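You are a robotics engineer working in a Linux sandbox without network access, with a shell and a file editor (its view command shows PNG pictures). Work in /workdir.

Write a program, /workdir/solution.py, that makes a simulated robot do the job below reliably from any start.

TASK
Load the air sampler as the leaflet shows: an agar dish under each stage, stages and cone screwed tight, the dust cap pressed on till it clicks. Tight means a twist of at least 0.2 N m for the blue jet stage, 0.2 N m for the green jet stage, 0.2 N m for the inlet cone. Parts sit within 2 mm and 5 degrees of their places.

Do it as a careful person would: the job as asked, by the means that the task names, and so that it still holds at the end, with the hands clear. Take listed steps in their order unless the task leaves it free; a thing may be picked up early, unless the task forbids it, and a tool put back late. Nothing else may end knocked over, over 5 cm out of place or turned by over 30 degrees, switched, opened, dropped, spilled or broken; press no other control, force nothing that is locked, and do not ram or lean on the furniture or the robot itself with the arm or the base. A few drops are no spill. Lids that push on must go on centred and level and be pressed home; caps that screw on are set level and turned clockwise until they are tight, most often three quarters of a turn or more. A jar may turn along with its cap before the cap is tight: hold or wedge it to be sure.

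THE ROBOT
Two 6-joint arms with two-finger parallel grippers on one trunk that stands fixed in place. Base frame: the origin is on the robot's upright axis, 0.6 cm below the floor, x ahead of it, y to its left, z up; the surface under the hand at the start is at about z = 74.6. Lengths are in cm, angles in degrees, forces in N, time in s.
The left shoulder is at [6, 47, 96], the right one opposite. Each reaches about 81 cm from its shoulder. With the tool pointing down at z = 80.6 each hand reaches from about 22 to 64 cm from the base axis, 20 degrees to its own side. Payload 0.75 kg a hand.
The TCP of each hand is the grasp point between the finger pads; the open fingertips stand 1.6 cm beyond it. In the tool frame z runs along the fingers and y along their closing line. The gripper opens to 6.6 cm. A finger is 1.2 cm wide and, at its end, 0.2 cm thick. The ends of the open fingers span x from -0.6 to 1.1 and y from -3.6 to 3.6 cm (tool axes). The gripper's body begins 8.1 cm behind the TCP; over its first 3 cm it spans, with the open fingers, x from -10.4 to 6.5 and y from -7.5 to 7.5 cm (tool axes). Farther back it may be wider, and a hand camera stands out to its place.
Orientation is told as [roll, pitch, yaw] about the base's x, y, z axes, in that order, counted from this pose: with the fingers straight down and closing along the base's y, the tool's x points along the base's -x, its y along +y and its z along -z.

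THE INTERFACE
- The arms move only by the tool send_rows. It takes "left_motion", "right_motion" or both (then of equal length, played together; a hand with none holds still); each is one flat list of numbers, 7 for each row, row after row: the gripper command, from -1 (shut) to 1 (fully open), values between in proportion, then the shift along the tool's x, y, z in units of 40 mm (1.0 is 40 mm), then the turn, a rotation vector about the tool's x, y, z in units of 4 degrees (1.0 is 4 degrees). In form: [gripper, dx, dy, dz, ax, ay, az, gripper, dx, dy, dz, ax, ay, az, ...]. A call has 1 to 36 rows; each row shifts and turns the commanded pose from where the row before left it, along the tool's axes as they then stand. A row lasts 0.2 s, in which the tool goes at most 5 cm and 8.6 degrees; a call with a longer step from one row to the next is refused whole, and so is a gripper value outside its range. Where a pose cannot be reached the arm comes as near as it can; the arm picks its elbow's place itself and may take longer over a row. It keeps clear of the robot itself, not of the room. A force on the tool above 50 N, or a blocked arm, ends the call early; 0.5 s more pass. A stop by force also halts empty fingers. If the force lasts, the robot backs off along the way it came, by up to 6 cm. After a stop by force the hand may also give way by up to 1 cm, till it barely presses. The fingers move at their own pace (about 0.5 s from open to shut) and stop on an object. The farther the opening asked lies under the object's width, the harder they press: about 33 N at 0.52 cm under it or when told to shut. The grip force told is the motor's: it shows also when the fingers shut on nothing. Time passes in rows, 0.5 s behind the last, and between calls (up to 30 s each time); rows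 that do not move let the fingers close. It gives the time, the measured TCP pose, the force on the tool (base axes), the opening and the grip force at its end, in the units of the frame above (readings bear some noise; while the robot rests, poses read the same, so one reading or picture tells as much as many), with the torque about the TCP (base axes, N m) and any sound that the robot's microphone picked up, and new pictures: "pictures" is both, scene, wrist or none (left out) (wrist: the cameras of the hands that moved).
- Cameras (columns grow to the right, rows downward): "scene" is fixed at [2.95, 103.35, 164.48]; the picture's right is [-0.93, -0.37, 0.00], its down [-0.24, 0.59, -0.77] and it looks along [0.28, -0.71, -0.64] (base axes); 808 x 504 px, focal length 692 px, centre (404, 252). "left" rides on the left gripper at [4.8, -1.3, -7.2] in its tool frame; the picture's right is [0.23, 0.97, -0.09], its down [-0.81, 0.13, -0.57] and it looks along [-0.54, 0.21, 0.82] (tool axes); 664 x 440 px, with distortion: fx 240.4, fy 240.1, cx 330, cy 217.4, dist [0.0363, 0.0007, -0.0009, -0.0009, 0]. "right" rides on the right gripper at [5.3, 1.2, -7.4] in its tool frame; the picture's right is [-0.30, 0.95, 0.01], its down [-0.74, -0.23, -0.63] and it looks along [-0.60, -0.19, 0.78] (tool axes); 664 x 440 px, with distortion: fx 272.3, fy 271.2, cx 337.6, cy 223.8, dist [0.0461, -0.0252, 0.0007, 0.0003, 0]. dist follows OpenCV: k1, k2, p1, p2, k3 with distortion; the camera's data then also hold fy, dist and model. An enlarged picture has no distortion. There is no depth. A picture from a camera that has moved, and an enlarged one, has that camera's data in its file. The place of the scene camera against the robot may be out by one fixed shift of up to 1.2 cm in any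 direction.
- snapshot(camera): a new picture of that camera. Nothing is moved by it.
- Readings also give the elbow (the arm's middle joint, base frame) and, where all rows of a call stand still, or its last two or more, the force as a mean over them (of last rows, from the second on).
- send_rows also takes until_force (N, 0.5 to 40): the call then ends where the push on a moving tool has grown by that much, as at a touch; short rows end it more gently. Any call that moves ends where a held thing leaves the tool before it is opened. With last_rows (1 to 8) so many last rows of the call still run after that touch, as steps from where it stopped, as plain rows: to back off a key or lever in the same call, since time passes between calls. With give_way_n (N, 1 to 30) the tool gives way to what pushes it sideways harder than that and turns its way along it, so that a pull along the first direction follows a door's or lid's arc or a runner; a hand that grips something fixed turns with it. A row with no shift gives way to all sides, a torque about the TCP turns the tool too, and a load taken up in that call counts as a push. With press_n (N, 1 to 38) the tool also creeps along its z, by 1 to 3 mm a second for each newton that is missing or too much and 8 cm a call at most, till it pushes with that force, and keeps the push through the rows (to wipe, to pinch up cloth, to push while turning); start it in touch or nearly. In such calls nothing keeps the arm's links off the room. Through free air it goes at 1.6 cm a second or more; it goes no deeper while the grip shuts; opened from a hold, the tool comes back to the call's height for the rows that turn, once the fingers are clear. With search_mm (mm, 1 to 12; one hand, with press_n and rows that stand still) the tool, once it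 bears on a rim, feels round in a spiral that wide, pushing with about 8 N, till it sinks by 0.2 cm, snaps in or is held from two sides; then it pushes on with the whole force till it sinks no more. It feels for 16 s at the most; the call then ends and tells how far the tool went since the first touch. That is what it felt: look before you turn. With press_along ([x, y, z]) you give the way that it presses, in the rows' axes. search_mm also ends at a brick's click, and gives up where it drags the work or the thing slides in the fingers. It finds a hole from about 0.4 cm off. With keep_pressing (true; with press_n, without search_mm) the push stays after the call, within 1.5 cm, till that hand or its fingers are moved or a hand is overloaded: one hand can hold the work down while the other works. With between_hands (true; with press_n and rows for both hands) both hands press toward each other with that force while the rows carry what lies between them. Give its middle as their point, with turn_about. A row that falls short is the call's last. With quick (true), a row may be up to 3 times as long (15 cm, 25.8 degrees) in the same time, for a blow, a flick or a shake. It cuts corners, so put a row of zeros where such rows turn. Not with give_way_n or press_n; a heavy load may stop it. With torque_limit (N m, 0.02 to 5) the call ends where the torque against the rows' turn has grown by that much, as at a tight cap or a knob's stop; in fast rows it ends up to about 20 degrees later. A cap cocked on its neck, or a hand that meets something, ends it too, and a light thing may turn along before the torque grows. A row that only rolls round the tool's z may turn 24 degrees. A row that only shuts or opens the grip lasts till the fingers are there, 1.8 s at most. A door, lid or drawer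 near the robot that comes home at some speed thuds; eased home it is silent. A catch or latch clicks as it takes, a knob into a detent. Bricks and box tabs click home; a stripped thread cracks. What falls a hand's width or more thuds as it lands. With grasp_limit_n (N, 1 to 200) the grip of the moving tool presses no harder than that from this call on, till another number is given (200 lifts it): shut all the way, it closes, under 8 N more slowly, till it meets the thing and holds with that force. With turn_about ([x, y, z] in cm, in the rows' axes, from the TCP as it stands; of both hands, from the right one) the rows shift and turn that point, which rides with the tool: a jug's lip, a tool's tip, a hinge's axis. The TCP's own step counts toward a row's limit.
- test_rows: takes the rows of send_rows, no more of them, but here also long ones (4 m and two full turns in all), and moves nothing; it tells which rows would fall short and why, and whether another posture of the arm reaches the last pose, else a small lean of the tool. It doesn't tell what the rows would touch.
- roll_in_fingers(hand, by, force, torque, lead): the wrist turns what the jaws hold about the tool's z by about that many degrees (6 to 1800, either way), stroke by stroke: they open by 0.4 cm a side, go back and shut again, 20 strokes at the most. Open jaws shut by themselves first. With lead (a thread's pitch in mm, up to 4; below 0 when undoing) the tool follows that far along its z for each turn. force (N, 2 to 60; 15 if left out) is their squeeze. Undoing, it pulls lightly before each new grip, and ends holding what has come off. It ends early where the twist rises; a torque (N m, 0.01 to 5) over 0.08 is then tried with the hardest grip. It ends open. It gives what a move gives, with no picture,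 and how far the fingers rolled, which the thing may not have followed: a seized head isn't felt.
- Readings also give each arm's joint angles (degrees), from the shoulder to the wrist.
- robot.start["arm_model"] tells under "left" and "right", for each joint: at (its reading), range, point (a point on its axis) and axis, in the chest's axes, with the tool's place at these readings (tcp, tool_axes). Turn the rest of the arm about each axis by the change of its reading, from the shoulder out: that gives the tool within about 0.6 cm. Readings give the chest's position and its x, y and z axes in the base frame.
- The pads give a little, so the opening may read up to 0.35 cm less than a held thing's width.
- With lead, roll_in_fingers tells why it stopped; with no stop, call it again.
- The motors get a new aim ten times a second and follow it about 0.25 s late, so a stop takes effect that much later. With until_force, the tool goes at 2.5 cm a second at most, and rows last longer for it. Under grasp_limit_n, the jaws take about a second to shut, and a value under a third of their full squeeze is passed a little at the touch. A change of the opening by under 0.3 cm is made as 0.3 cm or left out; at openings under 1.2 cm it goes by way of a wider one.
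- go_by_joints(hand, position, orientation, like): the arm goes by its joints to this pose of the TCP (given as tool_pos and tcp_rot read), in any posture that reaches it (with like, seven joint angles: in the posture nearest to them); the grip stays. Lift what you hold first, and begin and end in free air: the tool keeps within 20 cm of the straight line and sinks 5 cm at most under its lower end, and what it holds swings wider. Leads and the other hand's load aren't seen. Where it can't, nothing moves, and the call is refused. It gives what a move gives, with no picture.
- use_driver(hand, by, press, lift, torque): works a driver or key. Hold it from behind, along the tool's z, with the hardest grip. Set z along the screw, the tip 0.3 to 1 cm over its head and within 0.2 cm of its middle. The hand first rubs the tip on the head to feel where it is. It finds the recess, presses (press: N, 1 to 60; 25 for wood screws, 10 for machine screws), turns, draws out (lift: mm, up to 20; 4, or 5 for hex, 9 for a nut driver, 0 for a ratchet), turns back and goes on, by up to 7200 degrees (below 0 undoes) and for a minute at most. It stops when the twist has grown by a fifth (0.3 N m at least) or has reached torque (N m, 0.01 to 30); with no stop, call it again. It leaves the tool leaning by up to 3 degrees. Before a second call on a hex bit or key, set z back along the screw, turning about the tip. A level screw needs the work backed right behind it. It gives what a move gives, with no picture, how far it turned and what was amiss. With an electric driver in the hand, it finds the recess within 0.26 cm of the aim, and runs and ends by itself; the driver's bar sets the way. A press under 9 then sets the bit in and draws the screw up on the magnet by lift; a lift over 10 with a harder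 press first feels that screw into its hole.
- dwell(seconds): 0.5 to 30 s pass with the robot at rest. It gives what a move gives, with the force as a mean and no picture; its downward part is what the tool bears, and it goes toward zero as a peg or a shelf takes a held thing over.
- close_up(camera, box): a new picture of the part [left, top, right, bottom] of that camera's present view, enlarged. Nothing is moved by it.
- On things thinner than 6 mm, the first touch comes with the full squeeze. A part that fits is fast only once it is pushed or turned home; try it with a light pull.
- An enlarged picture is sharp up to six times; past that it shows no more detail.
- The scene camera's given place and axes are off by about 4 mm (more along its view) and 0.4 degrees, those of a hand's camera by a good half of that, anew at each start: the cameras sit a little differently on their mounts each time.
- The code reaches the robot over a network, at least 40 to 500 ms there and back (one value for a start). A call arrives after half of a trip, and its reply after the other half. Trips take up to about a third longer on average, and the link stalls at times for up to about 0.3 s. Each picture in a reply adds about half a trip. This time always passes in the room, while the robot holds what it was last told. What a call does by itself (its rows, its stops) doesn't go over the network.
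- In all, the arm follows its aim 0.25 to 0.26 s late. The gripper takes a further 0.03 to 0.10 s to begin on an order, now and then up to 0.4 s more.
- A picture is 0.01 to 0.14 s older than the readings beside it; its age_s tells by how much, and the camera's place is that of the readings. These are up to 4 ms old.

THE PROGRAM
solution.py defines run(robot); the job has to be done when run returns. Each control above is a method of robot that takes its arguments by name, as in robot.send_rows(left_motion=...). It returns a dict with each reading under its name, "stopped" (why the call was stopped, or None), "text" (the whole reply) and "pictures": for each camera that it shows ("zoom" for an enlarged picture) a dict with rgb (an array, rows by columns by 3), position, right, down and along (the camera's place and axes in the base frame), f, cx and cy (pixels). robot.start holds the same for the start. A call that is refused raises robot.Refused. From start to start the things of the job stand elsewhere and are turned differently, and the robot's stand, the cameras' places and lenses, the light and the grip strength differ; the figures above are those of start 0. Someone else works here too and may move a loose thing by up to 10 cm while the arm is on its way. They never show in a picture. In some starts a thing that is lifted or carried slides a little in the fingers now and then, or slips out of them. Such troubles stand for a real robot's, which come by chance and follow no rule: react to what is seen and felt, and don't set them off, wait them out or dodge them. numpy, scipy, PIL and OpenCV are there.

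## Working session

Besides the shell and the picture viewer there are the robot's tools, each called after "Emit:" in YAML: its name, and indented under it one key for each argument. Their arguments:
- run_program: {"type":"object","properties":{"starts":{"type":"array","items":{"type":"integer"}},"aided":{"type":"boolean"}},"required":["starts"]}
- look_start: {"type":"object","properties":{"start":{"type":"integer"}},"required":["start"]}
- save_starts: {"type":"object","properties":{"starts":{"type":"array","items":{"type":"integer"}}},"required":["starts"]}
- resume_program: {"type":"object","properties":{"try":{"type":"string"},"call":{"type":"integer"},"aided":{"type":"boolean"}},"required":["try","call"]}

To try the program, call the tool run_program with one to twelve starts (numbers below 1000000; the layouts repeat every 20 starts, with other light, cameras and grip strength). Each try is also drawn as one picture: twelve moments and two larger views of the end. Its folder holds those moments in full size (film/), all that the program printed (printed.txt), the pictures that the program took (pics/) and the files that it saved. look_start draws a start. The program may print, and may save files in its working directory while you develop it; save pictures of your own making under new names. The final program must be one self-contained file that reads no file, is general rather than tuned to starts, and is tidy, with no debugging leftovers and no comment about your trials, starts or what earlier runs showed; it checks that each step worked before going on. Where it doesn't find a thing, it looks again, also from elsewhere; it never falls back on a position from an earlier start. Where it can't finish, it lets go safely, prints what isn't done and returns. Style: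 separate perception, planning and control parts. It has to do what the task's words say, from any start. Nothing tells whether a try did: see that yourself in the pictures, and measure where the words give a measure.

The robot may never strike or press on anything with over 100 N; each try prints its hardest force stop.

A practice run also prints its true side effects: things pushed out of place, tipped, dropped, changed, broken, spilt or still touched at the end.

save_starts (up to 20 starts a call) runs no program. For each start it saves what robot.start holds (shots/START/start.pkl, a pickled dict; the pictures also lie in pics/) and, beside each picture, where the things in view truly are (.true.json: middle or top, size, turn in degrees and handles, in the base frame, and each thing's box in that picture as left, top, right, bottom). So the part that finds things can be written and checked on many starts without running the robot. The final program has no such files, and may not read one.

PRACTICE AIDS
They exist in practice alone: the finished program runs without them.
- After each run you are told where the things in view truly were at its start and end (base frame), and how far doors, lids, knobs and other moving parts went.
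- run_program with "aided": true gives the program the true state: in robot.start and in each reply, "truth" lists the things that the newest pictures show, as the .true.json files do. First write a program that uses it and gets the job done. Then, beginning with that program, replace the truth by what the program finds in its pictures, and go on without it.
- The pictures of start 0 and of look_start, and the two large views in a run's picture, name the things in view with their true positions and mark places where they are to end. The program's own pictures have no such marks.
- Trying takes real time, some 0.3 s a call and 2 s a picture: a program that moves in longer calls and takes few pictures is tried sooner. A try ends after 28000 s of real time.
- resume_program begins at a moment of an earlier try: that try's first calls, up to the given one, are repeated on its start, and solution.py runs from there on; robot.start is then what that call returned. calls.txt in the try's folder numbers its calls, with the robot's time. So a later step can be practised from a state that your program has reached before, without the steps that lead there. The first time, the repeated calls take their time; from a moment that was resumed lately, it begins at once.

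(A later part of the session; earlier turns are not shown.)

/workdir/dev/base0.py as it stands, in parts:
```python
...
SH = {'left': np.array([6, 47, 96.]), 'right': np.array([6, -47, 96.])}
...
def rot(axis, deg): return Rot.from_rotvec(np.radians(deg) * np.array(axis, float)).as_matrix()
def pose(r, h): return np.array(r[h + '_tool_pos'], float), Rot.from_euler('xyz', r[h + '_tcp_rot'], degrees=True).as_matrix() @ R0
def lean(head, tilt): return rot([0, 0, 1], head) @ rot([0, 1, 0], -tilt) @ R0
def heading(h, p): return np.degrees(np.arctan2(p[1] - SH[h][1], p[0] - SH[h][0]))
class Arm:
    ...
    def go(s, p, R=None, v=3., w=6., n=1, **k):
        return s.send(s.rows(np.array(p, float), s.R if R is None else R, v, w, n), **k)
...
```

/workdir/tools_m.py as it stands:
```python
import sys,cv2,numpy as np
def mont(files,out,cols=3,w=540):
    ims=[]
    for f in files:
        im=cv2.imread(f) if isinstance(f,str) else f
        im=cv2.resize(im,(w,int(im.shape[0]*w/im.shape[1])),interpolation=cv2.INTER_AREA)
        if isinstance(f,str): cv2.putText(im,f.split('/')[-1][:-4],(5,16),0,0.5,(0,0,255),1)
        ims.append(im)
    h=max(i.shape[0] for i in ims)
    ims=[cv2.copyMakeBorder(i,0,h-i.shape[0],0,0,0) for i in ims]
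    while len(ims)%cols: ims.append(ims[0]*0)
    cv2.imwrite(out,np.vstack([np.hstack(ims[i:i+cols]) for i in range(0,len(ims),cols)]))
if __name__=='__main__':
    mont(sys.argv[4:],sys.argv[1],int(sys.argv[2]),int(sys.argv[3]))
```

```bash
cd /workdir; head -42 runs/003_start1/printed.txt; ls runs/003_start1/pics | grep png | tr '\n' ' '; P=runs/003_start1/pics;  python3 tools_m.py view/a.png 2 760 $(ls $P/*.png | sed -n '4p;6,8p')
```

```text
 t0.0 cmd [ 31.44  16.42 110.91] err [0. 0. 0.] [0. 0. 0.] F [0.3, 0.2, -0.3] [0.01, -0.01, -0.01] q [50.2, 9.2, 0.0, 68.8, 0.0, 102.8, 50.1] w 6.61 0.1
zero t0.8 cmd [ 31.44  16.42 110.91] err [0.   0.01 0.  ] [-0.  -0.1  0.1] F [1.3, -2.5, 2.2] [-0.04, 0.1, -0.03] q [50.2, 9.2, 0.0, 68.8, 0.0, 102.8, 50.1] w 6.61 0.1
zero t1.5 cmd [ 31.44  16.42 110.91] err [0.   0.01 0.  ] [-0.  -0.1  0.1] F [0.9, -1.3, 2.1] [-0.02, 0.1, 0.01] q [50.2, 9.2, 0.0, 68.8, 0.0, 102.8, 50.1] w 6.61 0.0
above t4.1 cmd [49.9  3.4 94. ] err [-0.27  0.2   0.08] [0.49 0.5  0.3 ] F [-13.9, 12.0, -1.7] [0.23, 0.15, 0.0] q [44.9, 39.0, 0.0, 57.3, -0.2, 59.5, 0.4] w 6.61 0.2
time_s: 4.1
left_tool_pos: [49.63, 3.6, 94.08]
left_tcp_rot: [0.0, -24.3, -44.5]
left_wrist_force: [-13.9, 12.0, -1.7]
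left_ft_torque: [0.23, 0.15, 0.0]
left_gripper_width: 6.61
left_grasp_force: 0.2
left_joint angles: [44.9, 39.0, 0.0, 57.3, -0.2, 59.5, 0.4]
left_elbow: [22.59, 30.4, 115.57]
right_tool_pos: [27.71, -8.49, 105.97]
right_tcp_rot: [-0.8, 0.6, 0.0]
right_wrist_force: [0.9, 2.3, 3.1]
right_ft_torque: [-0.26, 0.08, -0.01]
right_gripper_width: 6.61
right_grasp_force: 0.1
right_joint angles: [60.5, 17.6, 0.0, 66.4, 0.1, 97.0, 60.5]
right_elbow: [13.21, -34.19, 122.8]
left joints allow a turn about the tool's z of: [170.0, -170.0]
chest position: [0.0, 0.01, 96.0]
chest axes: [[1.0, 0.0, 0.0], [0.0, 1.0, 0.0], [0.0, 0.0, 1.0]]
at t5.3 cmd [49.9  3.4 86. ] err [ 0.1  -0.16  0.7 ] [-0.21 -0.21  0.1 ] F [3.6, -3.2, 4.4] [0.23, 0.16, 0.02] q [44.9, 43.2, 0.0, 64.2, -0.1, 47.3, 0.2] w 6.61 0.1
zero t6.2 cmd [49.9  3.4 86. ] err [ 0.1  -0.17  0.65] [-0.28 -0.28  0.1 ] F [3.9, -3.6, 3.4] [0.27, 0.17, -0.03] q [44.9, 43.3, 0.0, 64.3, -0.1, 47.1, 0.2] w 6.61 0.2
zero t6.9 cmd [49.9  3.4 86. ] err [ 0.1  -0.17  0.65] [-0.28 -0.28  0.1 ] F [3.1, -3.8, 4.3] [0.3, 0.18, -0.01] q [44.9, 43.3, 0.0, 64.3, -0.1, 47.1, 0.2] w 6.61 0.1
r 1 [ 0.15 -0.    0.  ] [ 0.14 -0.03  0.33] [44.9, 43.6, 0.0, 64.3, -0.1, 47.1, 0.2] [-8.6, 7.9, 1.7]
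r 1 [ 0.3 -0.   0. ] [ 0.2  -0.04  0.14] [44.9, 44.0, 0.0, 63.9, -0.1, 47.3, 0.2] [-13.3, 13.2, -1.1]
r 1 [ 0.45 -0.    0.  ] [ 0.29 -0.06  0.14] [44.9, 44.1, 0.0, 63.6, -0.1, 47.4, 0.2] [-14.0, 13.1, -0.9]
r 1 [ 0.6 -0.   0. ] [ 0.46 -0.05  0.09] [44.9, 44.6, 0.0, 62.8, -0.1, 47.7, 0.2] [-14.4, 12.8, 0.2]
r 1 [ 0.75 -0.    0.  ] [ 0.67 -0.05  0.17] [44.9, 45.0, 0.0, 62.0, -0.1, 48.2, 0.2] [-13.4, 13.2, -0.3]
r 1 [ 0.9 -0.   0. ] [ 0.77 -0.07  0.14] [44.9, 45.3, 0.0, 61.4, -0.1, 48.4, 0.2] [-14.6, 13.9, 0.6]
r -1 [ 0.75 -0.    0.  ] [ 0.8  -0.07  0.14] [44.9, 45.3, 0.0, 61.3, -0.1, 48.4, 0.2] [-2.5, 2.1, 2.1]
r -1 [ 0.6 -0.   0. ] [ 0.72 -0.06 -0.01] [44.9, 45.3, 0.0, 61.7, -0.1, 48.3, 0.2] [6.8, -6.3, 1.7]
r -1 [ 0.45 -0.    0.  ] [ 0.47 -0.06 -0.39] [44.9, 45.3, 0.0, 62.3, -0.1, 48.0, 0.2] [8.5, -8.7, 2.4]
r -1 [ 0.3 -0.   0. ] [ 0.25 -0.04 -0.8 ] [44.9, 45.3, 0.0, 63.0, -0.1, 47.7, 0.2] [9.3, -10.1, 0.7]
r -1 [ 0.15 -0.    0.  ] [ 0.01 -0.04 -1.16] [44.9, 45.3, 0.0, 63.7, -0.1, 47.4, 0.2] [10.8, -12.1, -0.6]
r -1 [0. 0. 0.] [-0.21 -0.04 -1.52] [44.9, 45.2, 0.0, 64.4, -0.1, 47.0, 0.2] [12.7, -13.9, -1.8]
t 1 [0.   0.15 0.  ] [-0.23 -0.02 -1.55] [44.8, 45.2, 0.0, 64.4, -0.1, 47.0, 0.2] [13.5, -13.9, -1.9]
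t 1 [0.  0.3 0. ] [-0.22  0.15 -1.54] [44.7, 45.2, 0.0, 64.4, 0.0, 47.0, 0.0] [9.8, -11.3, -2.4]
t 1 [0.   0.45 0.  ] [-0.2   0.33 -1.55] [44.5, 45.2, 0.0, 64.4, 0.1, 47.0, -0.2] [9.6, -9.4, -2.0]
000_left.png 000_right.png 000_scene.png 003_left.png 003_scene.png 004_left.png 004_scene.png 007_zoom.png 010_left.png 014_left.png 017_left.png 020_left.png 024_left.png 027_left.png 031_left.png 034_left.png 038_left.png 041_left.png 044_left.png 048_left.png 
```

View /workdir/view/a.png

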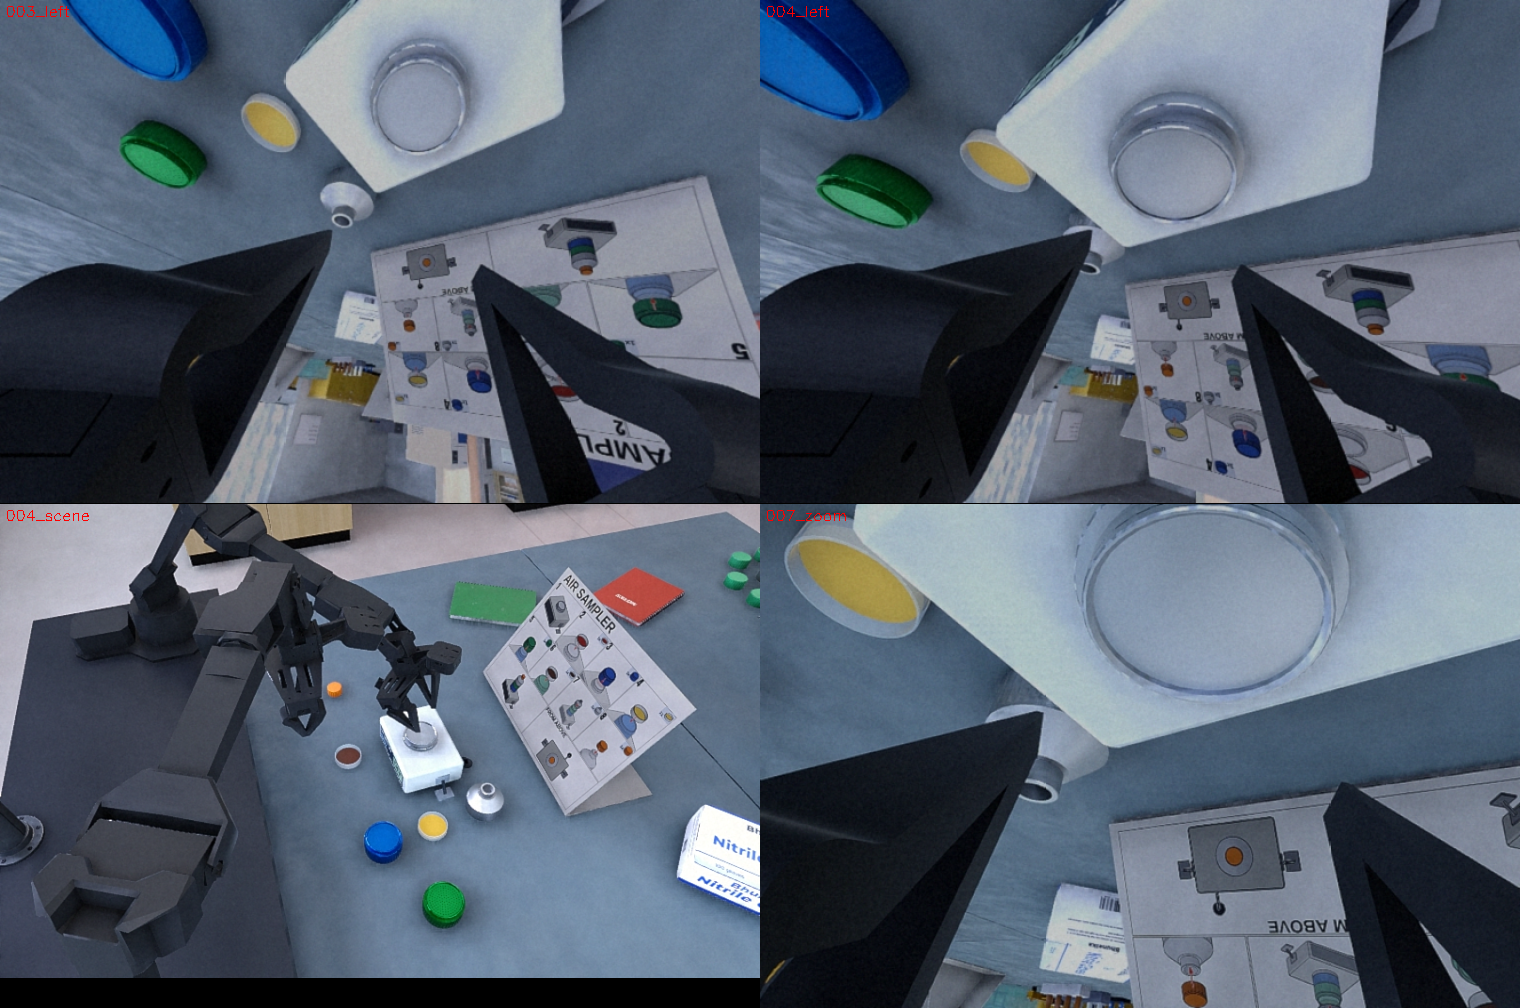

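```bash
cd /workdir; cat >> dev/base0.py <<'EOF'
UP, OFF, FORE, TOOL = 30.585, 11.227, 30.0, 20.0
SG = {'left': -1, 'right': 1}
Z, Y = [0, 0, 1], [0, 1, 0]
def fk(h, q):
    s = SG[h]; A = rot(Z, s * q[0])
    el = SH[h] + UP * (A @ rot(Y, q[1] + OFF))[:, 2]
    B = A @ rot(Y, q[1] + q[2]); R = B @ rot(Z, s * q[3]) @ rot(Y, q[4]) @ rot(Z, s * q[5])
    return el + FORE * B[:, 2] + TOOL * R[:, 2], R, el
def ik(h, p, R):
    s = SG[h]; w = p - TOOL * R[:, 2] - SH[h]; d = np.linalg.norm(w)
    hd = np.degrees(np.arctan2(w[1], w[0]))
    bend = np.degrees(np.arccos(np.clip((d * d - UP ** 2 - FORE ** 2) / (2 * UP * FORE), -1, 1)))
    up = np.degrees(np.arccos(w[2] / d) - np.arccos(np.clip((d * d + UP ** 2 - FORE ** 2) / (2 * UP * d), -1, 1)))
    M = (rot(Z, hd) @ rot(Y, up + bend)).T @ R
    a, b, c = Rot.from_matrix(M).as_euler('ZYZ', degrees=True)
    return np.array([s * hd, up - OFF, bend + OFF, s * a, b, s * c])
def joints(r, h):
    from scipy.optimize import least_squares
    q0 = np.delete(np.array(r[h + '_joint angles'], float), 2); p, R = pose(r, h); e = np.array(r[h + '_elbow'])
    def f(q):
        P, Q, E = fk(h, q)
        return np.r_[(q - q0) / .04, (P - p) / .01, (E - e) / .01, np.degrees(Rot.from_matrix(Q @ R.T).as_rotvec()) / .04]
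    o = least_squares(f, q0)
    return o.x, o.fun
EOF
cat dev/base0.py > solution.py; cat >> solution.py <<'EOF'
def run(robot):
    log = []
    rng = np.random.default_rng(0)
    for h, S, tilt in (('left', [49.9, 3.4, 88.0], 25), ('right', [38, -22, 86.], 20)):
        a = Arm(robot, h); S = np.array(S)
        R = lean(heading(h, S), tilt)
        a.go(S + [0, 0, 8], R); a.go(S, R, v=1)
        q0 = ik(h, S, R)
        seq = np.r_[np.arange(1, 9) * .15, 1.2 - np.arange(1, 31) * .15, -3.3 + np.arange(1, 26) * .15]
        for k, t in enumerate(seq):
            q = q0 + t * np.array([.3, 1, -.6, .6, .6, .6])
            a.go(*fk(h, q)[:2])
            log.append((h, 'st', q, {k: v for k, v in a.r.items() if k != 'pictures'}))
            if h == 'left' and k % 3 == 1:
                z = robot.close_up(camera='left', box=[250, 40, 470, 186])
                log.append((h, 'pic', q, z['pictures']['zoom']))
        for k in range(30):
            q = q0 + rng.uniform(-1, 1, 6) * [1, 3, 2, 2, 2, 2] - [0, 1.5, 0, 0, 0, 0]
            n = (1, 3, 6)[k % 3]
            a.go(*fk(h, q)[:2], n=n)
            log.append((h, 'rn%d' % n, q, {k: v for k, v in a.r.items() if k != 'pictures'}))
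    pickle.dump(log, open('log.pkl', 'wb'))
EOF
python3 -c "
import pickle,numpy as np,sys
sys.path.insert(0,'dev')
from base0 import *
F=[]
for i in range(20):
    d=pickle.load(open(f'shots/{i}/start.pkl','rb'))
    for h in ('left','right'):
        m=d['arm_model'][h]; q=np.delete(m['at'],2); P=np.array(m['point'])
        F.append(np.r_[np.linalg.norm(P[3]-P[1]),np.linalg.norm(P[5]-P[3]),np.linalg.norm(m['tcp']-P[5]),fk(h,q)[0]-pose(d,h)[0],ik(h,*pose(d,h))-q, joints(d,h)[0]-q])
np.set_printoptions(precision=3)
print(np.mean(F,0),np.std(F,0),sep='\n')
"
```

```text
[30.585 30.    19.975 -0.007  0.001 -0.028  0.005 -0.004 -0.051 -0.027  0.029  0.047 -0.001 -0.01  -0.031 -0.012  0.011  0.026]
[0.003 0.004 0.005 0.012 0.011 0.011 0.021 0.04  0.062 0.032 0.048 0.039 0.019 0.031 0.033 0.026 0.028 0.029]
```

```bash
cd /workdir; sed -i 's/30.0, 20.0/30.0, 19.975/' dev/base0.py solution.py
```

```text
(no output)
```

Emit:
run_program:
  starts: [1]

```text
start 1: the program ran to its end; ended at 184 s after 211 calls; force stops 0; side effects: none; picture: runs/004_start1/film.png
truly, at the start (base frame, cm): red agar dish middle [58.3, 27.9, 74.8], turned -137.0 degrees; yellow agar dish middle [46.1, -13.1, 74.8], turned 108.0 degrees; brown agar dish middle [35.7, 6.9, 74.8], turned -141.0 degrees; blue jet stage middle [36.4, -14.0, 76.0], turned -86.0 degrees; green jet stage middle [42.3, -27.6, 76.0], turned -106.0 degrees; inlet cone middle [56.9, -11.6, 77.0], turned 122.0 degrees; orange dust cap middle [37.8, 26.0, 74.9], turned -114.0 degrees
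truly, at the end (base frame, cm): red agar dish middle [58.3, 27.9, 74.8], turned -137.0 degrees; yellow agar dish middle [46.1, -13.1, 74.8], turned 108.0 degrees; brown agar dish middle [35.7, 6.9, 74.8], turned -141.0 degrees; blue jet stage middle [36.4, -14.0, 76.0], turned -86.0 degrees; green jet stage middle [42.3, -27.6, 76.0], turned -106.0 degrees; inlet cone middle [56.9, -11.6, 77.0], turned 122.0 degrees; orange dust cap middle [37.8, 26.0, 74.9], turned -114.0 degrees; leaflet middle [80.3, 1.2, 86.7], turned -93.0 degrees
```

```bash
cd /workdir; python3 -c "import matplotlib; print(matplotlib.__version__)"; cat > dev/an1.py <<'EOF'
import sys; sys.path.insert(0,'dev')
from base0 import *
import matplotlib; matplotlib.use('Agg'); import matplotlib.pyplot as plt
L=pickle.load(open('runs/004_start1/log.pkl','rb'))
fig,ax=plt.subplots(4,6,figsize=(18,11))
for i,h in enumerate(('left','right')):
    E=[l for l in L if l[0]==h and l[1]=='st']
    C=np.array([l[2] for l in E]); Q=np.array([joints(l[3],h)[0] for l in E])
    E=[l for l in L if l[0]==h and l[1][:2]=='rn']
    C2=np.array([l[2] for l in E]); Q2=np.array([joints(l[3],h)[0] for l in E]); N=np.array([int(l[1][2]) for l in E])
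    for j in range(6):
        ax[2*i,j].plot(C[:,j],Q[:,j]-C[:,j],'.-'); ax[2*i,j].grid(); ax[2*i,j].set_title(f'{h} {j} err vs cmd')
        ax[2*i+1,j].scatter(np.diff(Q2[:,j]),(Q2-C2)[1:,j],c=[{1:'r',3:'g',6:'b'}[n] for n in N[1:]]); ax[2*i+1,j].grid(); ax[2*i+1,j].set_title('err vs step')
plt.tight_layout(); plt.savefig('view/a.png',dpi=85)
EOF
python3 dev/an1.py
```

```text
Traceback (most recent call last):
  File "<string>", line 1, in <module>
    import matplotlib; print(matplotlib.__version__)
    ^^^^^^^^^^^^^^^^^
ModuleNotFoundError: No module named 'matplotlib'
Traceback (most recent call last):
  File "/workdir/dev/an1.py", line 3, in <module>
    import matplotlib; matplotlib.use('Agg'); import matplotlib.pyplot as plt
    ^^^^^^^^^^^^^^^^^
ModuleNotFoundError: No module named 'matplotlib'
```

View /workdir/view/a.png

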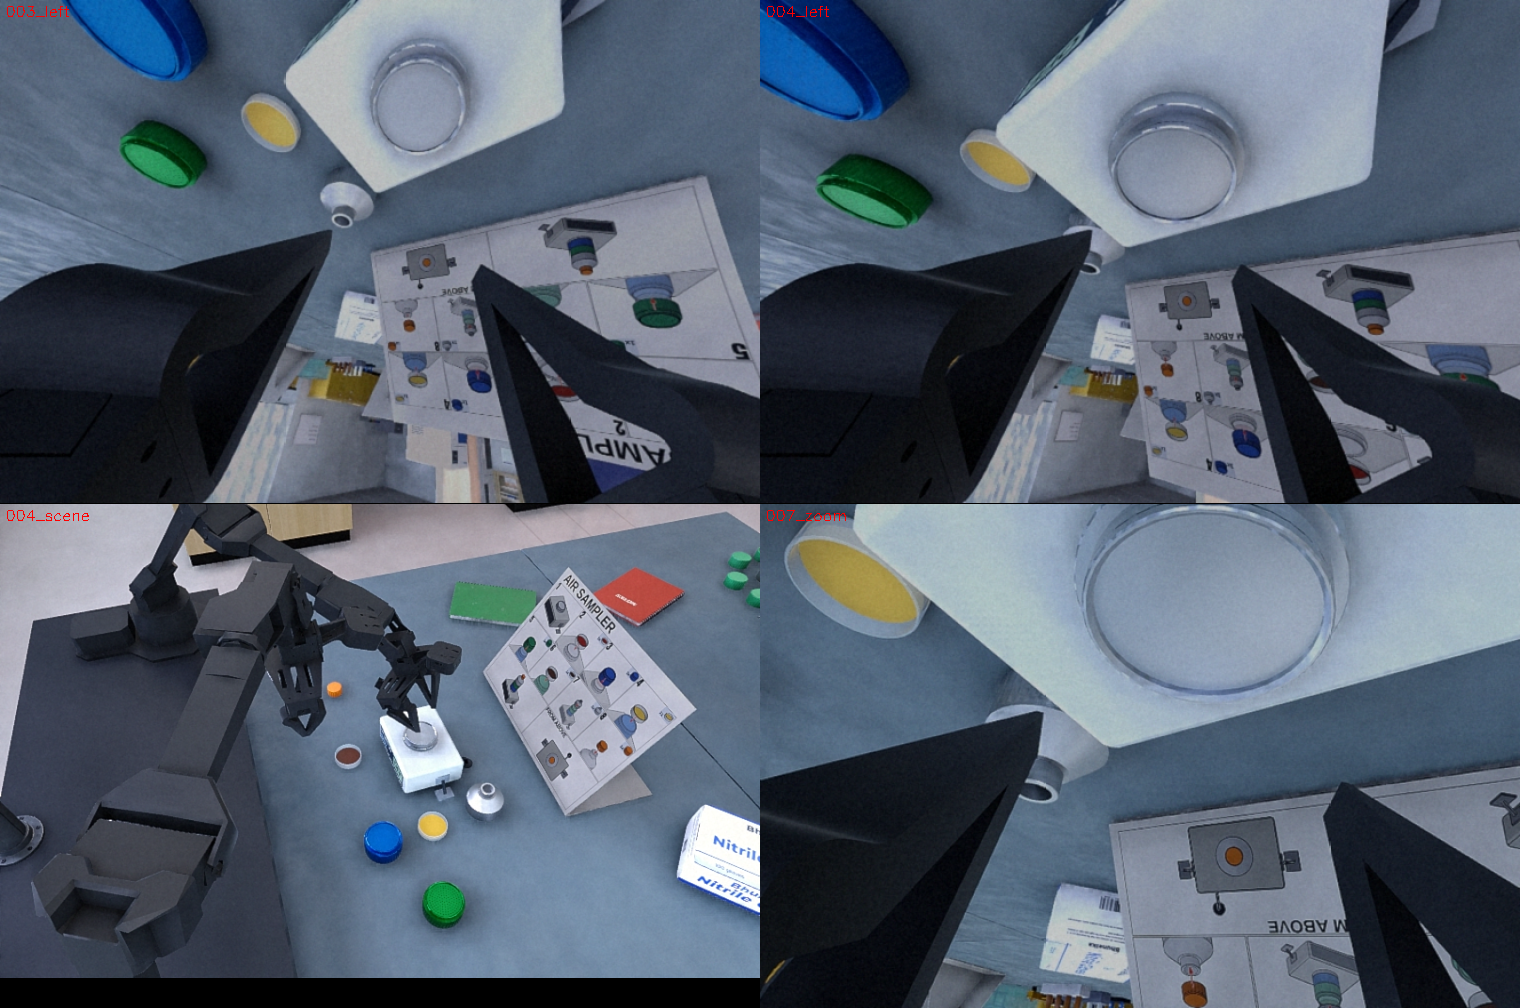

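```bash
cd /workdir; rm view/a.png; mv tools_m.py dev/tm.py; cat > dev/pl.py <<'EOF'
import cv2,numpy as np
def plot(series,title='',W=260,H=200):
    im=np.full((H,W,3),255,np.uint8)
    X=np.concatenate([s[0] for s in series]);Y=np.concatenate([s[1] for s in series])
    x0,x1,y0,y1=X.min(),X.max()+1e-9,Y.min(),Y.max()+1e-9
    f=lambda x,y:(int(40+(x-x0)/(x1-x0)*(W-48)),int(H-20-(y-y0)/(y1-y0)*(H-40)))
    for t in np.linspace(0,1,5):
        y=y0+t*(y1-y0);cv2.line(im,f(x0,y),f(x1,y),(220,220,220));cv2.putText(im,'%.2f'%y,(0,f(x0,y)[1]+3),0,.35,(0,0,0))
        x=x0+t*(x1-x0);cv2.line(im,f(x,y0),f(x,y1),(220,220,220));cv2.putText(im,'%.1f'%x,(f(x,y0)[0]-18,H-5),0,.35,(0,0,0))
    for x,y,c,l in series:
        P=[f(a,b) for a,b in zip(x,y)]
        for p in P: cv2.circle(im,p,2,c,-1)
        if l: cv2.polylines(im,[np.array(P)],False,c)
    cv2.putText(im,title,(50,12),0,.4,(0,0,0))
    return im
EOF
cat > dev/an1.py <<'EOF'
import sys; sys.path.insert(0,'dev')
from base0 import *
from pl import *
L=pickle.load(open('runs/004_start1/log.pkl','rb'))
rows=[]
for i,h in enumerate(('left','right')):
    E=[l for l in L if l[0]==h and l[1]=='st']
    C=np.array([l[2] for l in E]); Q=np.array([joints(l[3],h)[0] for l in E])
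    E=[l for l in L if l[0]==h and l[1][:2]=='rn']
    C2=np.array([l[2] for l in E]); Q2=np.array([joints(l[3],h)[0] for l in E]); N=np.array([int(l[1][2]) for l in E])[1:]
    rows.append(np.hstack([plot([(C[:,j],Q[:,j]-C[:,j],(255,0,0),1)],f'{h} {j} err vs cmd') for j in range(6)]))
    rows.append(np.hstack([plot([(np.diff(Q2[:,j])[N==n],(Q2-C2)[1:,j][N==n],c,0) for n,c in ((1,(0,0,255)),(3,(0,160,0)),(6,(255,0,0)))],'err vs step') for j in range(6)]))
cv2.imwrite('view/a.png',np.vstack(rows))
EOF
python3 dev/an1.py
```

```text
(no output)
```

View /workdir/view/a.png

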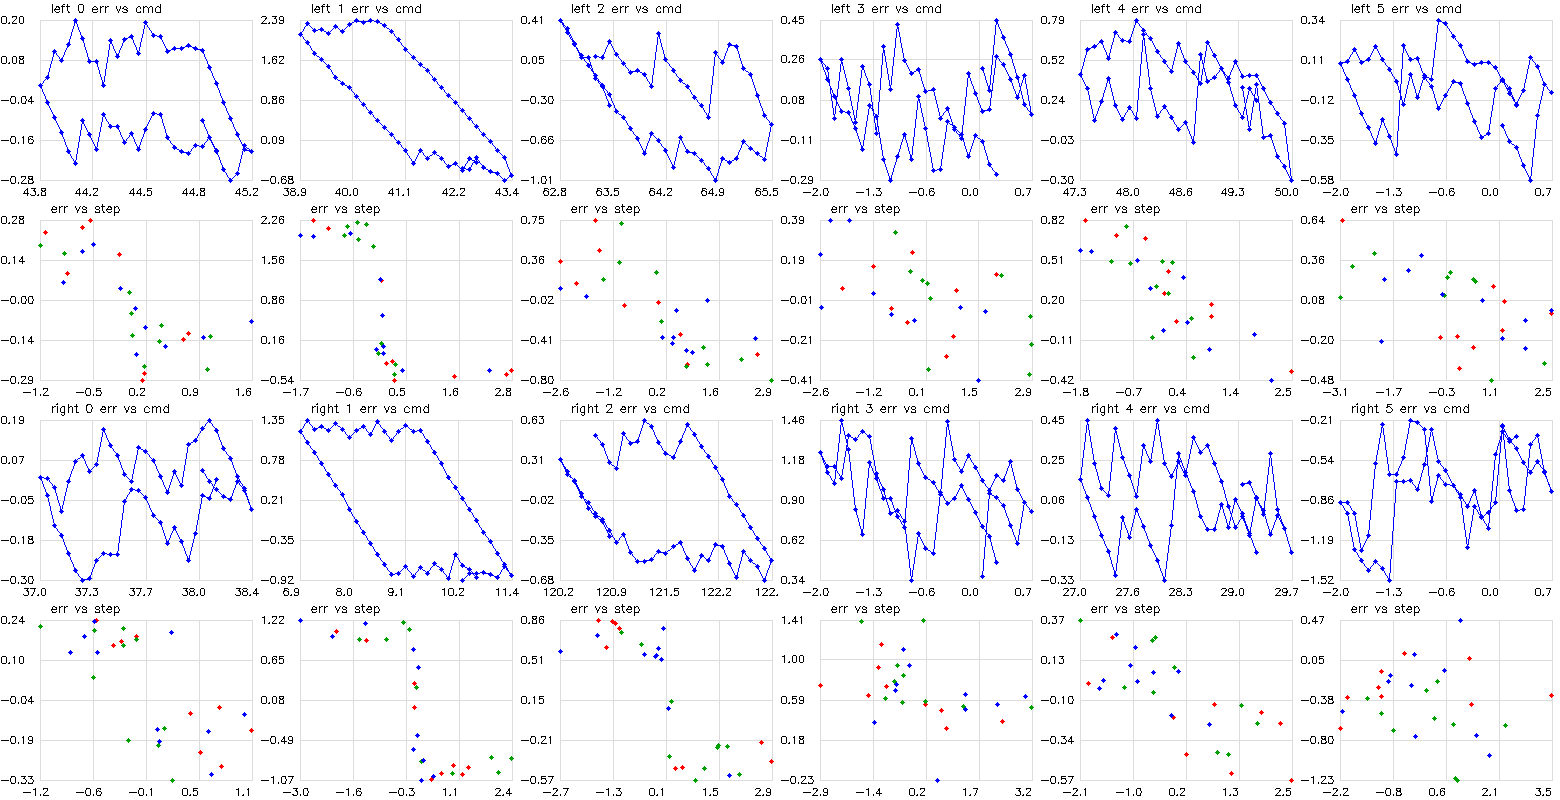

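```bash
cd /workdir; cat dev/base0.py > solution.py; cat >> solution.py <<'EOF'
def proj(p, X):
    d = np.array(X) - p['position']
    z = d @ p['along']
    return np.array([p['cx'] + p['f'] * (d @ p['right']) / z, p['cy'] + p['f'] * (d @ p['down']) / z]), p['f'] / z
def zoom(robot, cam, p, X, rad):
    c, k = proj(p, X); H, W = p['rgb'].shape[:2]; h = rad * k; w = h * W / H
    return robot.close_up(camera=cam, box=[max(0, int(c[0] - w)), max(0, int(c[1] - h)), min(W, int(c[0] + w)), min(H, int(c[1] + h))])['pictures']['zoom']
SAMP = {(40.2, 10.3): [44.8, -6.3], (56.3, 22.9): [48, 14.], (44.0, 14.2): [45.9, -14.7], (45.3, 24.3): [55.9, -6], (33.5, 20.8): [48.2, 2.5]}
def run(robot):
    s = robot.start; log = []
    T = [t for t in s['truth'] if t['name'] != 'leaflet']
    z0 = T[0]['foot_top_z'][0]
    T.append({'name': 'sampler', 'centre': SAMP[tuple(T[0]['centre'][:2])] + [z0 + 6], 'size': [6.3, 6.3, 1], 'foot_top_z': [z0, z0 + 6.6]})
    A = {h: Arm(robot, h) for h in SH}
    park = {h: (np.array([28, -SG[h] * 50, 100.]), lean(0, 10)) for h in SH}
    for h in A: A[h].go(*park[h])
    for t in T:
        log.append(('scene', t, zoom(robot, 'scene', s['pictures']['scene'], t['centre'], 4.6), None))
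    log.append(('box', t, zoom(robot, 'scene', s['pictures']['scene'], np.array(t['centre']) - [0, 0, 3], 10), None))
    for t in T:
        c = np.array(t['centre'], float)
        h = min(SH, key=lambda h: np.linalg.norm(c - SH[h])); a = A[h]
        hd = heading(h, c); R = lean(hd, 28)
        p = c - 5 * rot(Z, hd)[:, 0]; p[2] = z0 + (12 if t['name'] == 'sampler' else 10)
        if np.linalg.norm(p - TOOL * R[:, 2] - SH[h]) > 60: continue
        a.go(p + [0, 0, 8], R); r = a.go(p, R, v=1.5, pictures='wrist')
        log.append(('hand', t, zoom(robot, h, r['pictures'][h], c, 5.5), {k: v for k, v in a.r.items()}))
        a.go(p + [0, 0, 8], R); a.go(*park[h])
    for h, a in A.items():
        p = np.array([40, -SG[h] * 8, z0 + 16])
        for k, (hd, g) in enumerate(((SG[h] * 45, 1), (SG[h] * -45, 1), (SG[h] * 0, 1), (0, 0), (0, -1))):
            a.g = g; r = a.go(p, lean(hd, 0), n=4, pictures='wrist')
            log.append(('fscene', h, zoom(robot, 'scene', s['pictures']['scene'], pose(r, h)[0] + [0, 0, 1.5], 6), dict(a.r)))
            if k > 1: log.append(('fhand', h, zoom(robot, h, r['pictures'][h], pose(r, h)[0], 4), dict(a.r)))
        a.g = 1; a.go(*park[h])
    pickle.dump(log, open('log.pkl', 'wb'))
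EOF
```

```text
(no output)
```

Emit:
run_program:
  starts: [4,6,12,14,16]
  aided: true

```text
start 4: the program ran to its end; ended at 142 s after 79 calls; force stops 0; side effects: none; picture: runs/005_start4/film.png
truly, at the start (base frame, cm): red agar dish middle [40.2, 10.3, 74.8], turned -14.0 degrees; brown agar dish middle [45.7, -41.3, 74.8], turned -135.0 degrees; yellow agar dish middle [46.9, 21.8, 74.8], turned 7.0 degrees; blue jet stage middle [53.0, -5.5, 75.8], turned -17.0 degrees; green jet stage middle [26.7, -38.8, 75.8], turned 146.0 degrees; inlet cone middle [51.7, -21.7, 76.7], turned 147.0 degrees; orange dust cap middle [30.2, -2.7, 74.9], turned 144.0 degrees
truly, at the end (base frame, cm): red agar dish middle [40.2, 10.3, 74.8], turned -14.0 degrees; brown agar dish middle [45.7, -41.3, 74.8], turned -135.0 degrees; yellow agar dish middle [46.9, 21.8, 74.8], turned 7.0 degrees; blue jet stage middle [53.0, -5.5, 75.8], turned -17.0 degrees; green jet stage middle [26.7, -38.8, 75.8], turned 146.0 degrees; inlet cone middle [51.7, -21.7, 76.7], turned 147.0 degrees; orange dust cap middle [30.2, -2.7, 74.9], turned 144.0 degrees

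start 6: the program ran to its end; ended at 141 s after 79 calls; force stops 0; side effects: none; picture: runs/005_start6/film.png
truly, at the start (base frame, cm): red agar dish middle [56.3, 22.9, 74.6], turned -54.0 degrees; brown agar dish middle [57.0, 33.5, 74.6], turned 168.0 degrees; yellow agar dish middle [49.3, 34.1, 74.6], turned -138.0 degrees; blue jet stage middle [33.7, 2.7, 75.8], turned -148.0 degrees; green jet stage middle [32.6, 19.1, 75.8], turned 118.0 degrees; inlet cone middle [51.5, -6.1, 76.8], turned 56.0 degrees; orange dust cap middle [43.2, -3.1, 74.7], turned -32.0 degrees
truly, at the end (base frame, cm): red agar dish middle [56.3, 22.9, 74.6], turned -54.0 degrees; brown agar dish middle [57.0, 33.5, 74.6], turned 168.0 degrees; yellow agar dish middle [49.3, 34.1, 74.6], turned -138.0 degrees; blue jet stage middle [33.7, 2.7, 75.8], turned -148.0 degrees; green jet stage middle [32.6, 19.1, 75.8], turned 118.0 degrees; inlet cone middle [51.5, -6.1, 76.8], turned 56.0 degrees; orange dust cap middle [43.2, -3.1, 74.7], turned -32.0 degrees

start 12: the program ran to its end; ended at 127 s after 79 calls; force stops 0; side effects: none; picture: runs/005_start12/film.png
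truly, at the start (base frame, cm): brown agar dish middle [44.0, 14.2, 73.7], turned 109.0 degrees; yellow agar dish middle [57.4, 1.7, 73.7], turned 63.0 degrees; red agar dish middle [33.5, -1.4, 73.7], turned 146.0 degrees; blue jet stage middle [35.6, -27.0, 74.8], turned 22.0 degrees; green jet stage middle [46.5, -44.0, 74.8], turned 62.0 degrees; inlet cone middle [58.2, -19.4, 75.8], turned -20.0 degrees; orange dust cap middle [53.4, -35.9, 73.8], turned 31.0 degrees
truly, at the end (base frame, cm): brown agar dish middle [44.0, 14.2, 73.7], turned 109.0 degrees; yellow agar dish middle [57.4, 1.7, 73.7], turned 63.0 degrees; red agar dish middle [33.5, -1.4, 73.7], turned 146.0 degrees; blue jet stage middle [35.6, -27.0, 74.8], turned 22.0 degrees; green jet stage middle [46.5, -44.0, 74.8], turned 62.0 degrees; inlet cone middle [58.2, -19.4, 75.8], turned -20.0 degrees; orange dust cap middle [53.4, -35.9, 73.8], turned 31.0 degrees

start 14: the program ran to its end; ended at 137 s after 74 calls; force stops 0; side effects: none; picture: runs/005_start14/film.png
truly, at the start (base frame, cm): red agar dish middle [45.3, 24.3, 74.5], turned 96.0 degrees; yellow agar dish middle [66.5, -32.9, 74.5], turned -4.0 degrees; brown agar dish middle [47.6, 17.4, 74.5], turned -98.0 degrees; blue jet stage middle [43.2, -7.3, 75.6], turned 79.0 degrees; green jet stage middle [31.6, -22.0, 75.6], turned 161.0 degrees; inlet cone middle [64.8, -1.7, 76.6], turned -143.0 degrees; orange dust cap middle [60.5, 23.7, 74.7], turned -102.0 degrees
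truly, at the end (base frame, cm): red agar dish middle [45.3, 24.3, 74.5], turned 96.0 degrees; yellow agar dish middle [66.5, -32.9, 74.5], turned -4.0 degrees; brown agar dish middle [47.6, 17.4, 74.5], turned -98.0 degrees; blue jet stage middle [43.2, -7.3, 75.6], turned 79.0 degrees; green jet stage middle [31.6, -22.0, 75.6], turned 161.0 degrees; inlet cone middle [64.8, -1.7, 76.6], turned -143.0 degrees

start 16: the program ran to its end; ended at 157 s after 79 calls; force stops 0; side effects: none; picture: runs/005_start16/film.png
truly, at the start (base frame, cm): red agar dish middle [33.5, 20.8, 74.7], turned 22.0 degrees; yellow agar dish middle [56.4, 24.7, 74.7], turned 120.0 degrees; brown agar dish middle [67.7, 32.7, 74.7], turned -95.0 degrees; blue jet stage middle [61.4, -24.1, 75.9], turned -151.0 degrees; green jet stage middle [52.6, -11.2, 75.9], turned 8.0 degrees; inlet cone middle [39.3, -1.3, 76.8], turned 12.0 degrees; orange dust cap middle [54.4, 14.4, 74.9], turned 171.0 degrees
truly, at the end (base frame, cm): red agar dish middle [33.5, 20.8, 74.7], turned 22.0 degrees; yellow agar dish middle [56.4, 24.7, 74.7], turned 120.0 degrees; brown agar dish middle [67.7, 32.7, 74.7], turned -95.0 degrees; blue jet stage middle [61.4, -24.1, 75.9], turned -151.0 degrees; green jet stage middle [52.6, -11.2, 75.9], turned 8.0 degrees; inlet cone middle [39.3, -1.3, 76.8], turned 12.0 degrees; orange dust cap middle [54.4, 14.4, 74.9], turned 171.0 degrees
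```

```bash
df -h /workdir | tail -1
```

```text
/dev/vda        252G  1.9G   80G   3% /
```

```bash
cd /workdir; python3 -c "
import sys,pickle; sys.path.insert(0,'dev')
from tm import *
L=pickle.load(open('runs/005_start6/log.pkl','rb'))
f=[l[2]['rgb'][:,:,::-1] for l in L if l[0]=='fscene']
g=[l[2]['rgb'][:,:,::-1] for l in L if l[0]=='fhand']
h=[l[2]['rgb'][::-1,::-1,::-1] for l in L if l[0]=='hand']
mont([f[0],f[1],f[2],f[4],g[0],g[1],h[0],h[3],h[4],h[5],h[6],h[7]],'view/a.png',3,540)
"
```

```text
(no output)
```

View /workdir/view/a.png

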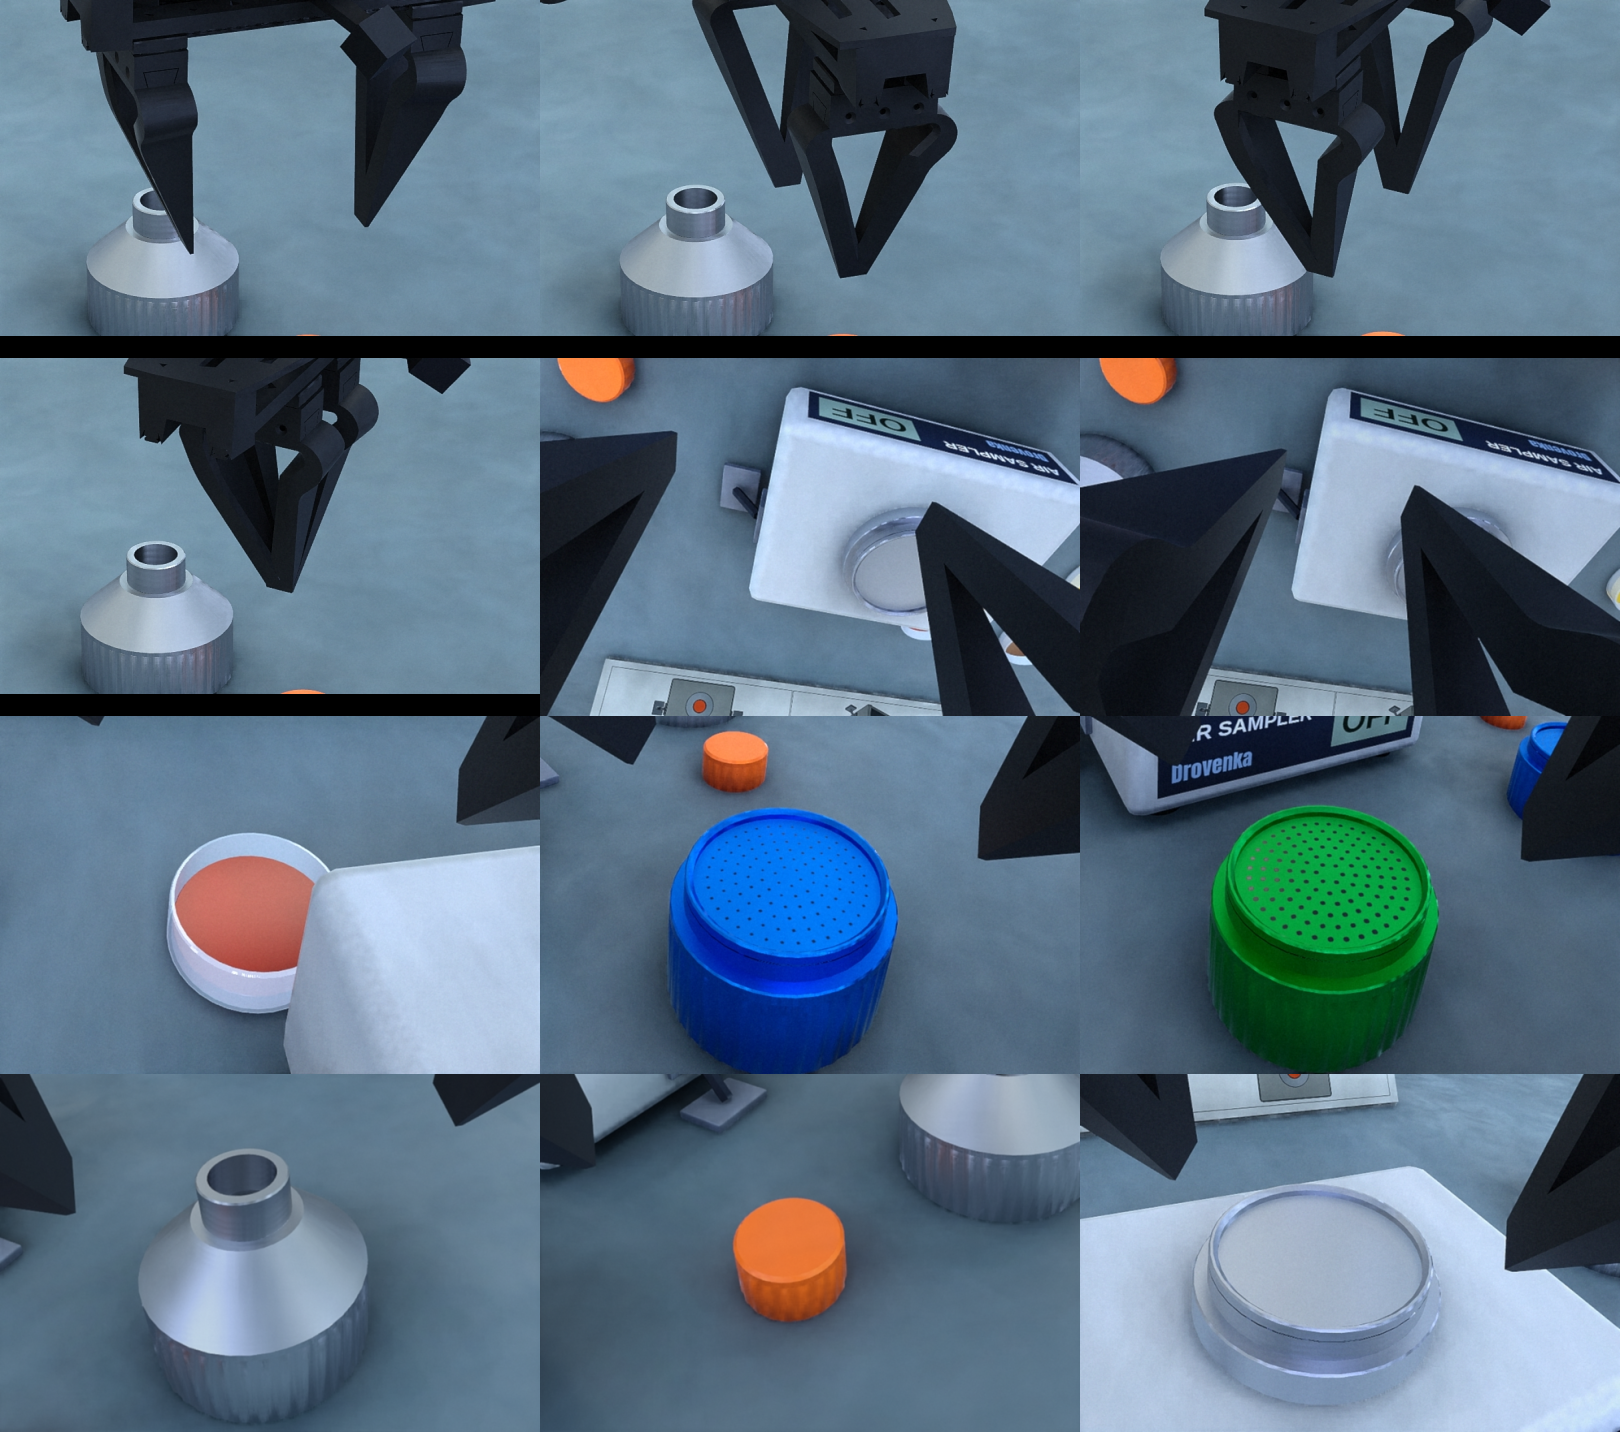

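```bash
cd /workdir; cat > dev/vis0.py <<'EOF'
import cv2
from scipy import ndimage
def unit(v): return v / np.linalg.norm(v, axis=-1, keepdims=True)
class View:
    def __init__(s, p):
        s.rgb = p['rgb']; s.eye = np.array(p['position'], float)
        u, _, vt = np.linalg.svd(np.array([p['right'], p['down'], p['along']], float)); s.axes = u @ vt
        s.f = np.array([p['f'], p.get('fy', p['f'])]); s.c = np.array([p['cx'], p['cy']]) - .5
    def project(s, X):
        d = (X - s.eye) @ s.axes.T
        return d[..., :2] / d[..., 2:] * s.f + s.c
    def ray(s, uv):
        d = (np.array(uv, float) - s.c) / s.f
        return unit(np.r_[d, 1] @ s.axes)
def frame(axis, toward):
    x = unit(toward - axis * (toward @ axis)); return np.array([x, np.cross(axis, x), axis])
def inside(solid, r, z, m=0.03):
    hit = np.zeros(r.shape, bool)
    for ri, r0, r1, z0, z1 in solid:
        hit |= (z > z0 + m) & (z < z1 - m) & (r < r0 + (r1 - r0) * (z - z0) / (z1 - z0) - m) & (r > (ri + m if ri else -1))
    return hit
STEPS = np.geomspace(0.04, 9, 70)
def outline(shape, c, a, s, eye, step=0.2):
    F = frame(a, eye - c); e = F @ (eye - c) / s
    P, T, K = [], [], []
    for k, (r, z) in enumerate(shape['rings']):
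        t = np.linspace(-np.pi, np.pi, int(2 * np.pi * r / step), endpoint=False)
        P.append(np.c_[r * np.cos(t), r * np.sin(t), np.full_like(t, z)]); T.append(np.c_[-np.sin(t), np.cos(t), 0 * t]); K += [k] * len(t)
    for k, (r0, r1, z0, z1) in enumerate(shape['walls']):
        cs = (r0 + (r1 - r0) * (e[2] - z0) / (z1 - z0)) / e[0]
        if abs(cs) >= 1: continue
        for sg in (1, -1):
            sn = sg * np.sqrt(1 - cs * cs); A = np.array([r0 * cs, r0 * sn, z0]); B = np.array([r1 * cs, r1 * sn, z1])
            n = max(2, int(np.linalg.norm(B - A) / step * 1.5)); t = (np.arange(n)[:, None] + .5) / n
            P.append(A + t * (B - A)); T.append(np.tile(unit(B - A), (n, 1))); K += [100 + k] * n
    P, T, K = np.vstack(P), np.vstack(T), np.array(K)
    Q = P[:, None] + unit(e - P)[:, None] * STEPS[None, :, None]
    ok = ~inside(shape['solid'], np.hypot(Q[..., 0], Q[..., 1]), Q[..., 2]).any(1)
    return c + s * P[ok] @ F, T[ok] @ F, K[ok]
EOF
cat > dev/prof.py <<'EOF'
import sys; sys.path.insert(0,'dev')
exec(open('dev/base0.py').read()); exec(open('dev/vis0.py').read())
from tm import mont
L=pickle.load(open('runs/005_start6/log.pkl','rb'))
h=[l[2]['rgb'][::-1,::-1,::-1] for l in L if l[0]=='hand']
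def crop(im,x0,y0,x1,y1,g=1): return cv2.resize(np.clip((im[y0:y1,x0:x1]/255.)**g*255,0,255).astype(np.uint8),(800,int(800*(y1-y0)/(x1-x0))),interpolation=cv2.INTER_CUBIC)
L=pickle.load(open('runs/005_start16/log.pkl','rb'))
h2=[l[2]['rgb'][::-1,::-1,::-1] for l in L if l[0]=='hand']
mont([crop(h[7],120,120,460,420,1.5),crop(h[4],140,90,480,390,.7),crop(h2[0],130,80,530,400),crop(h2[7],130,80,530,400,1.5)],'view/a.png',2,800)
EOF
python3 dev/prof.py
```

```text
(no output)
```

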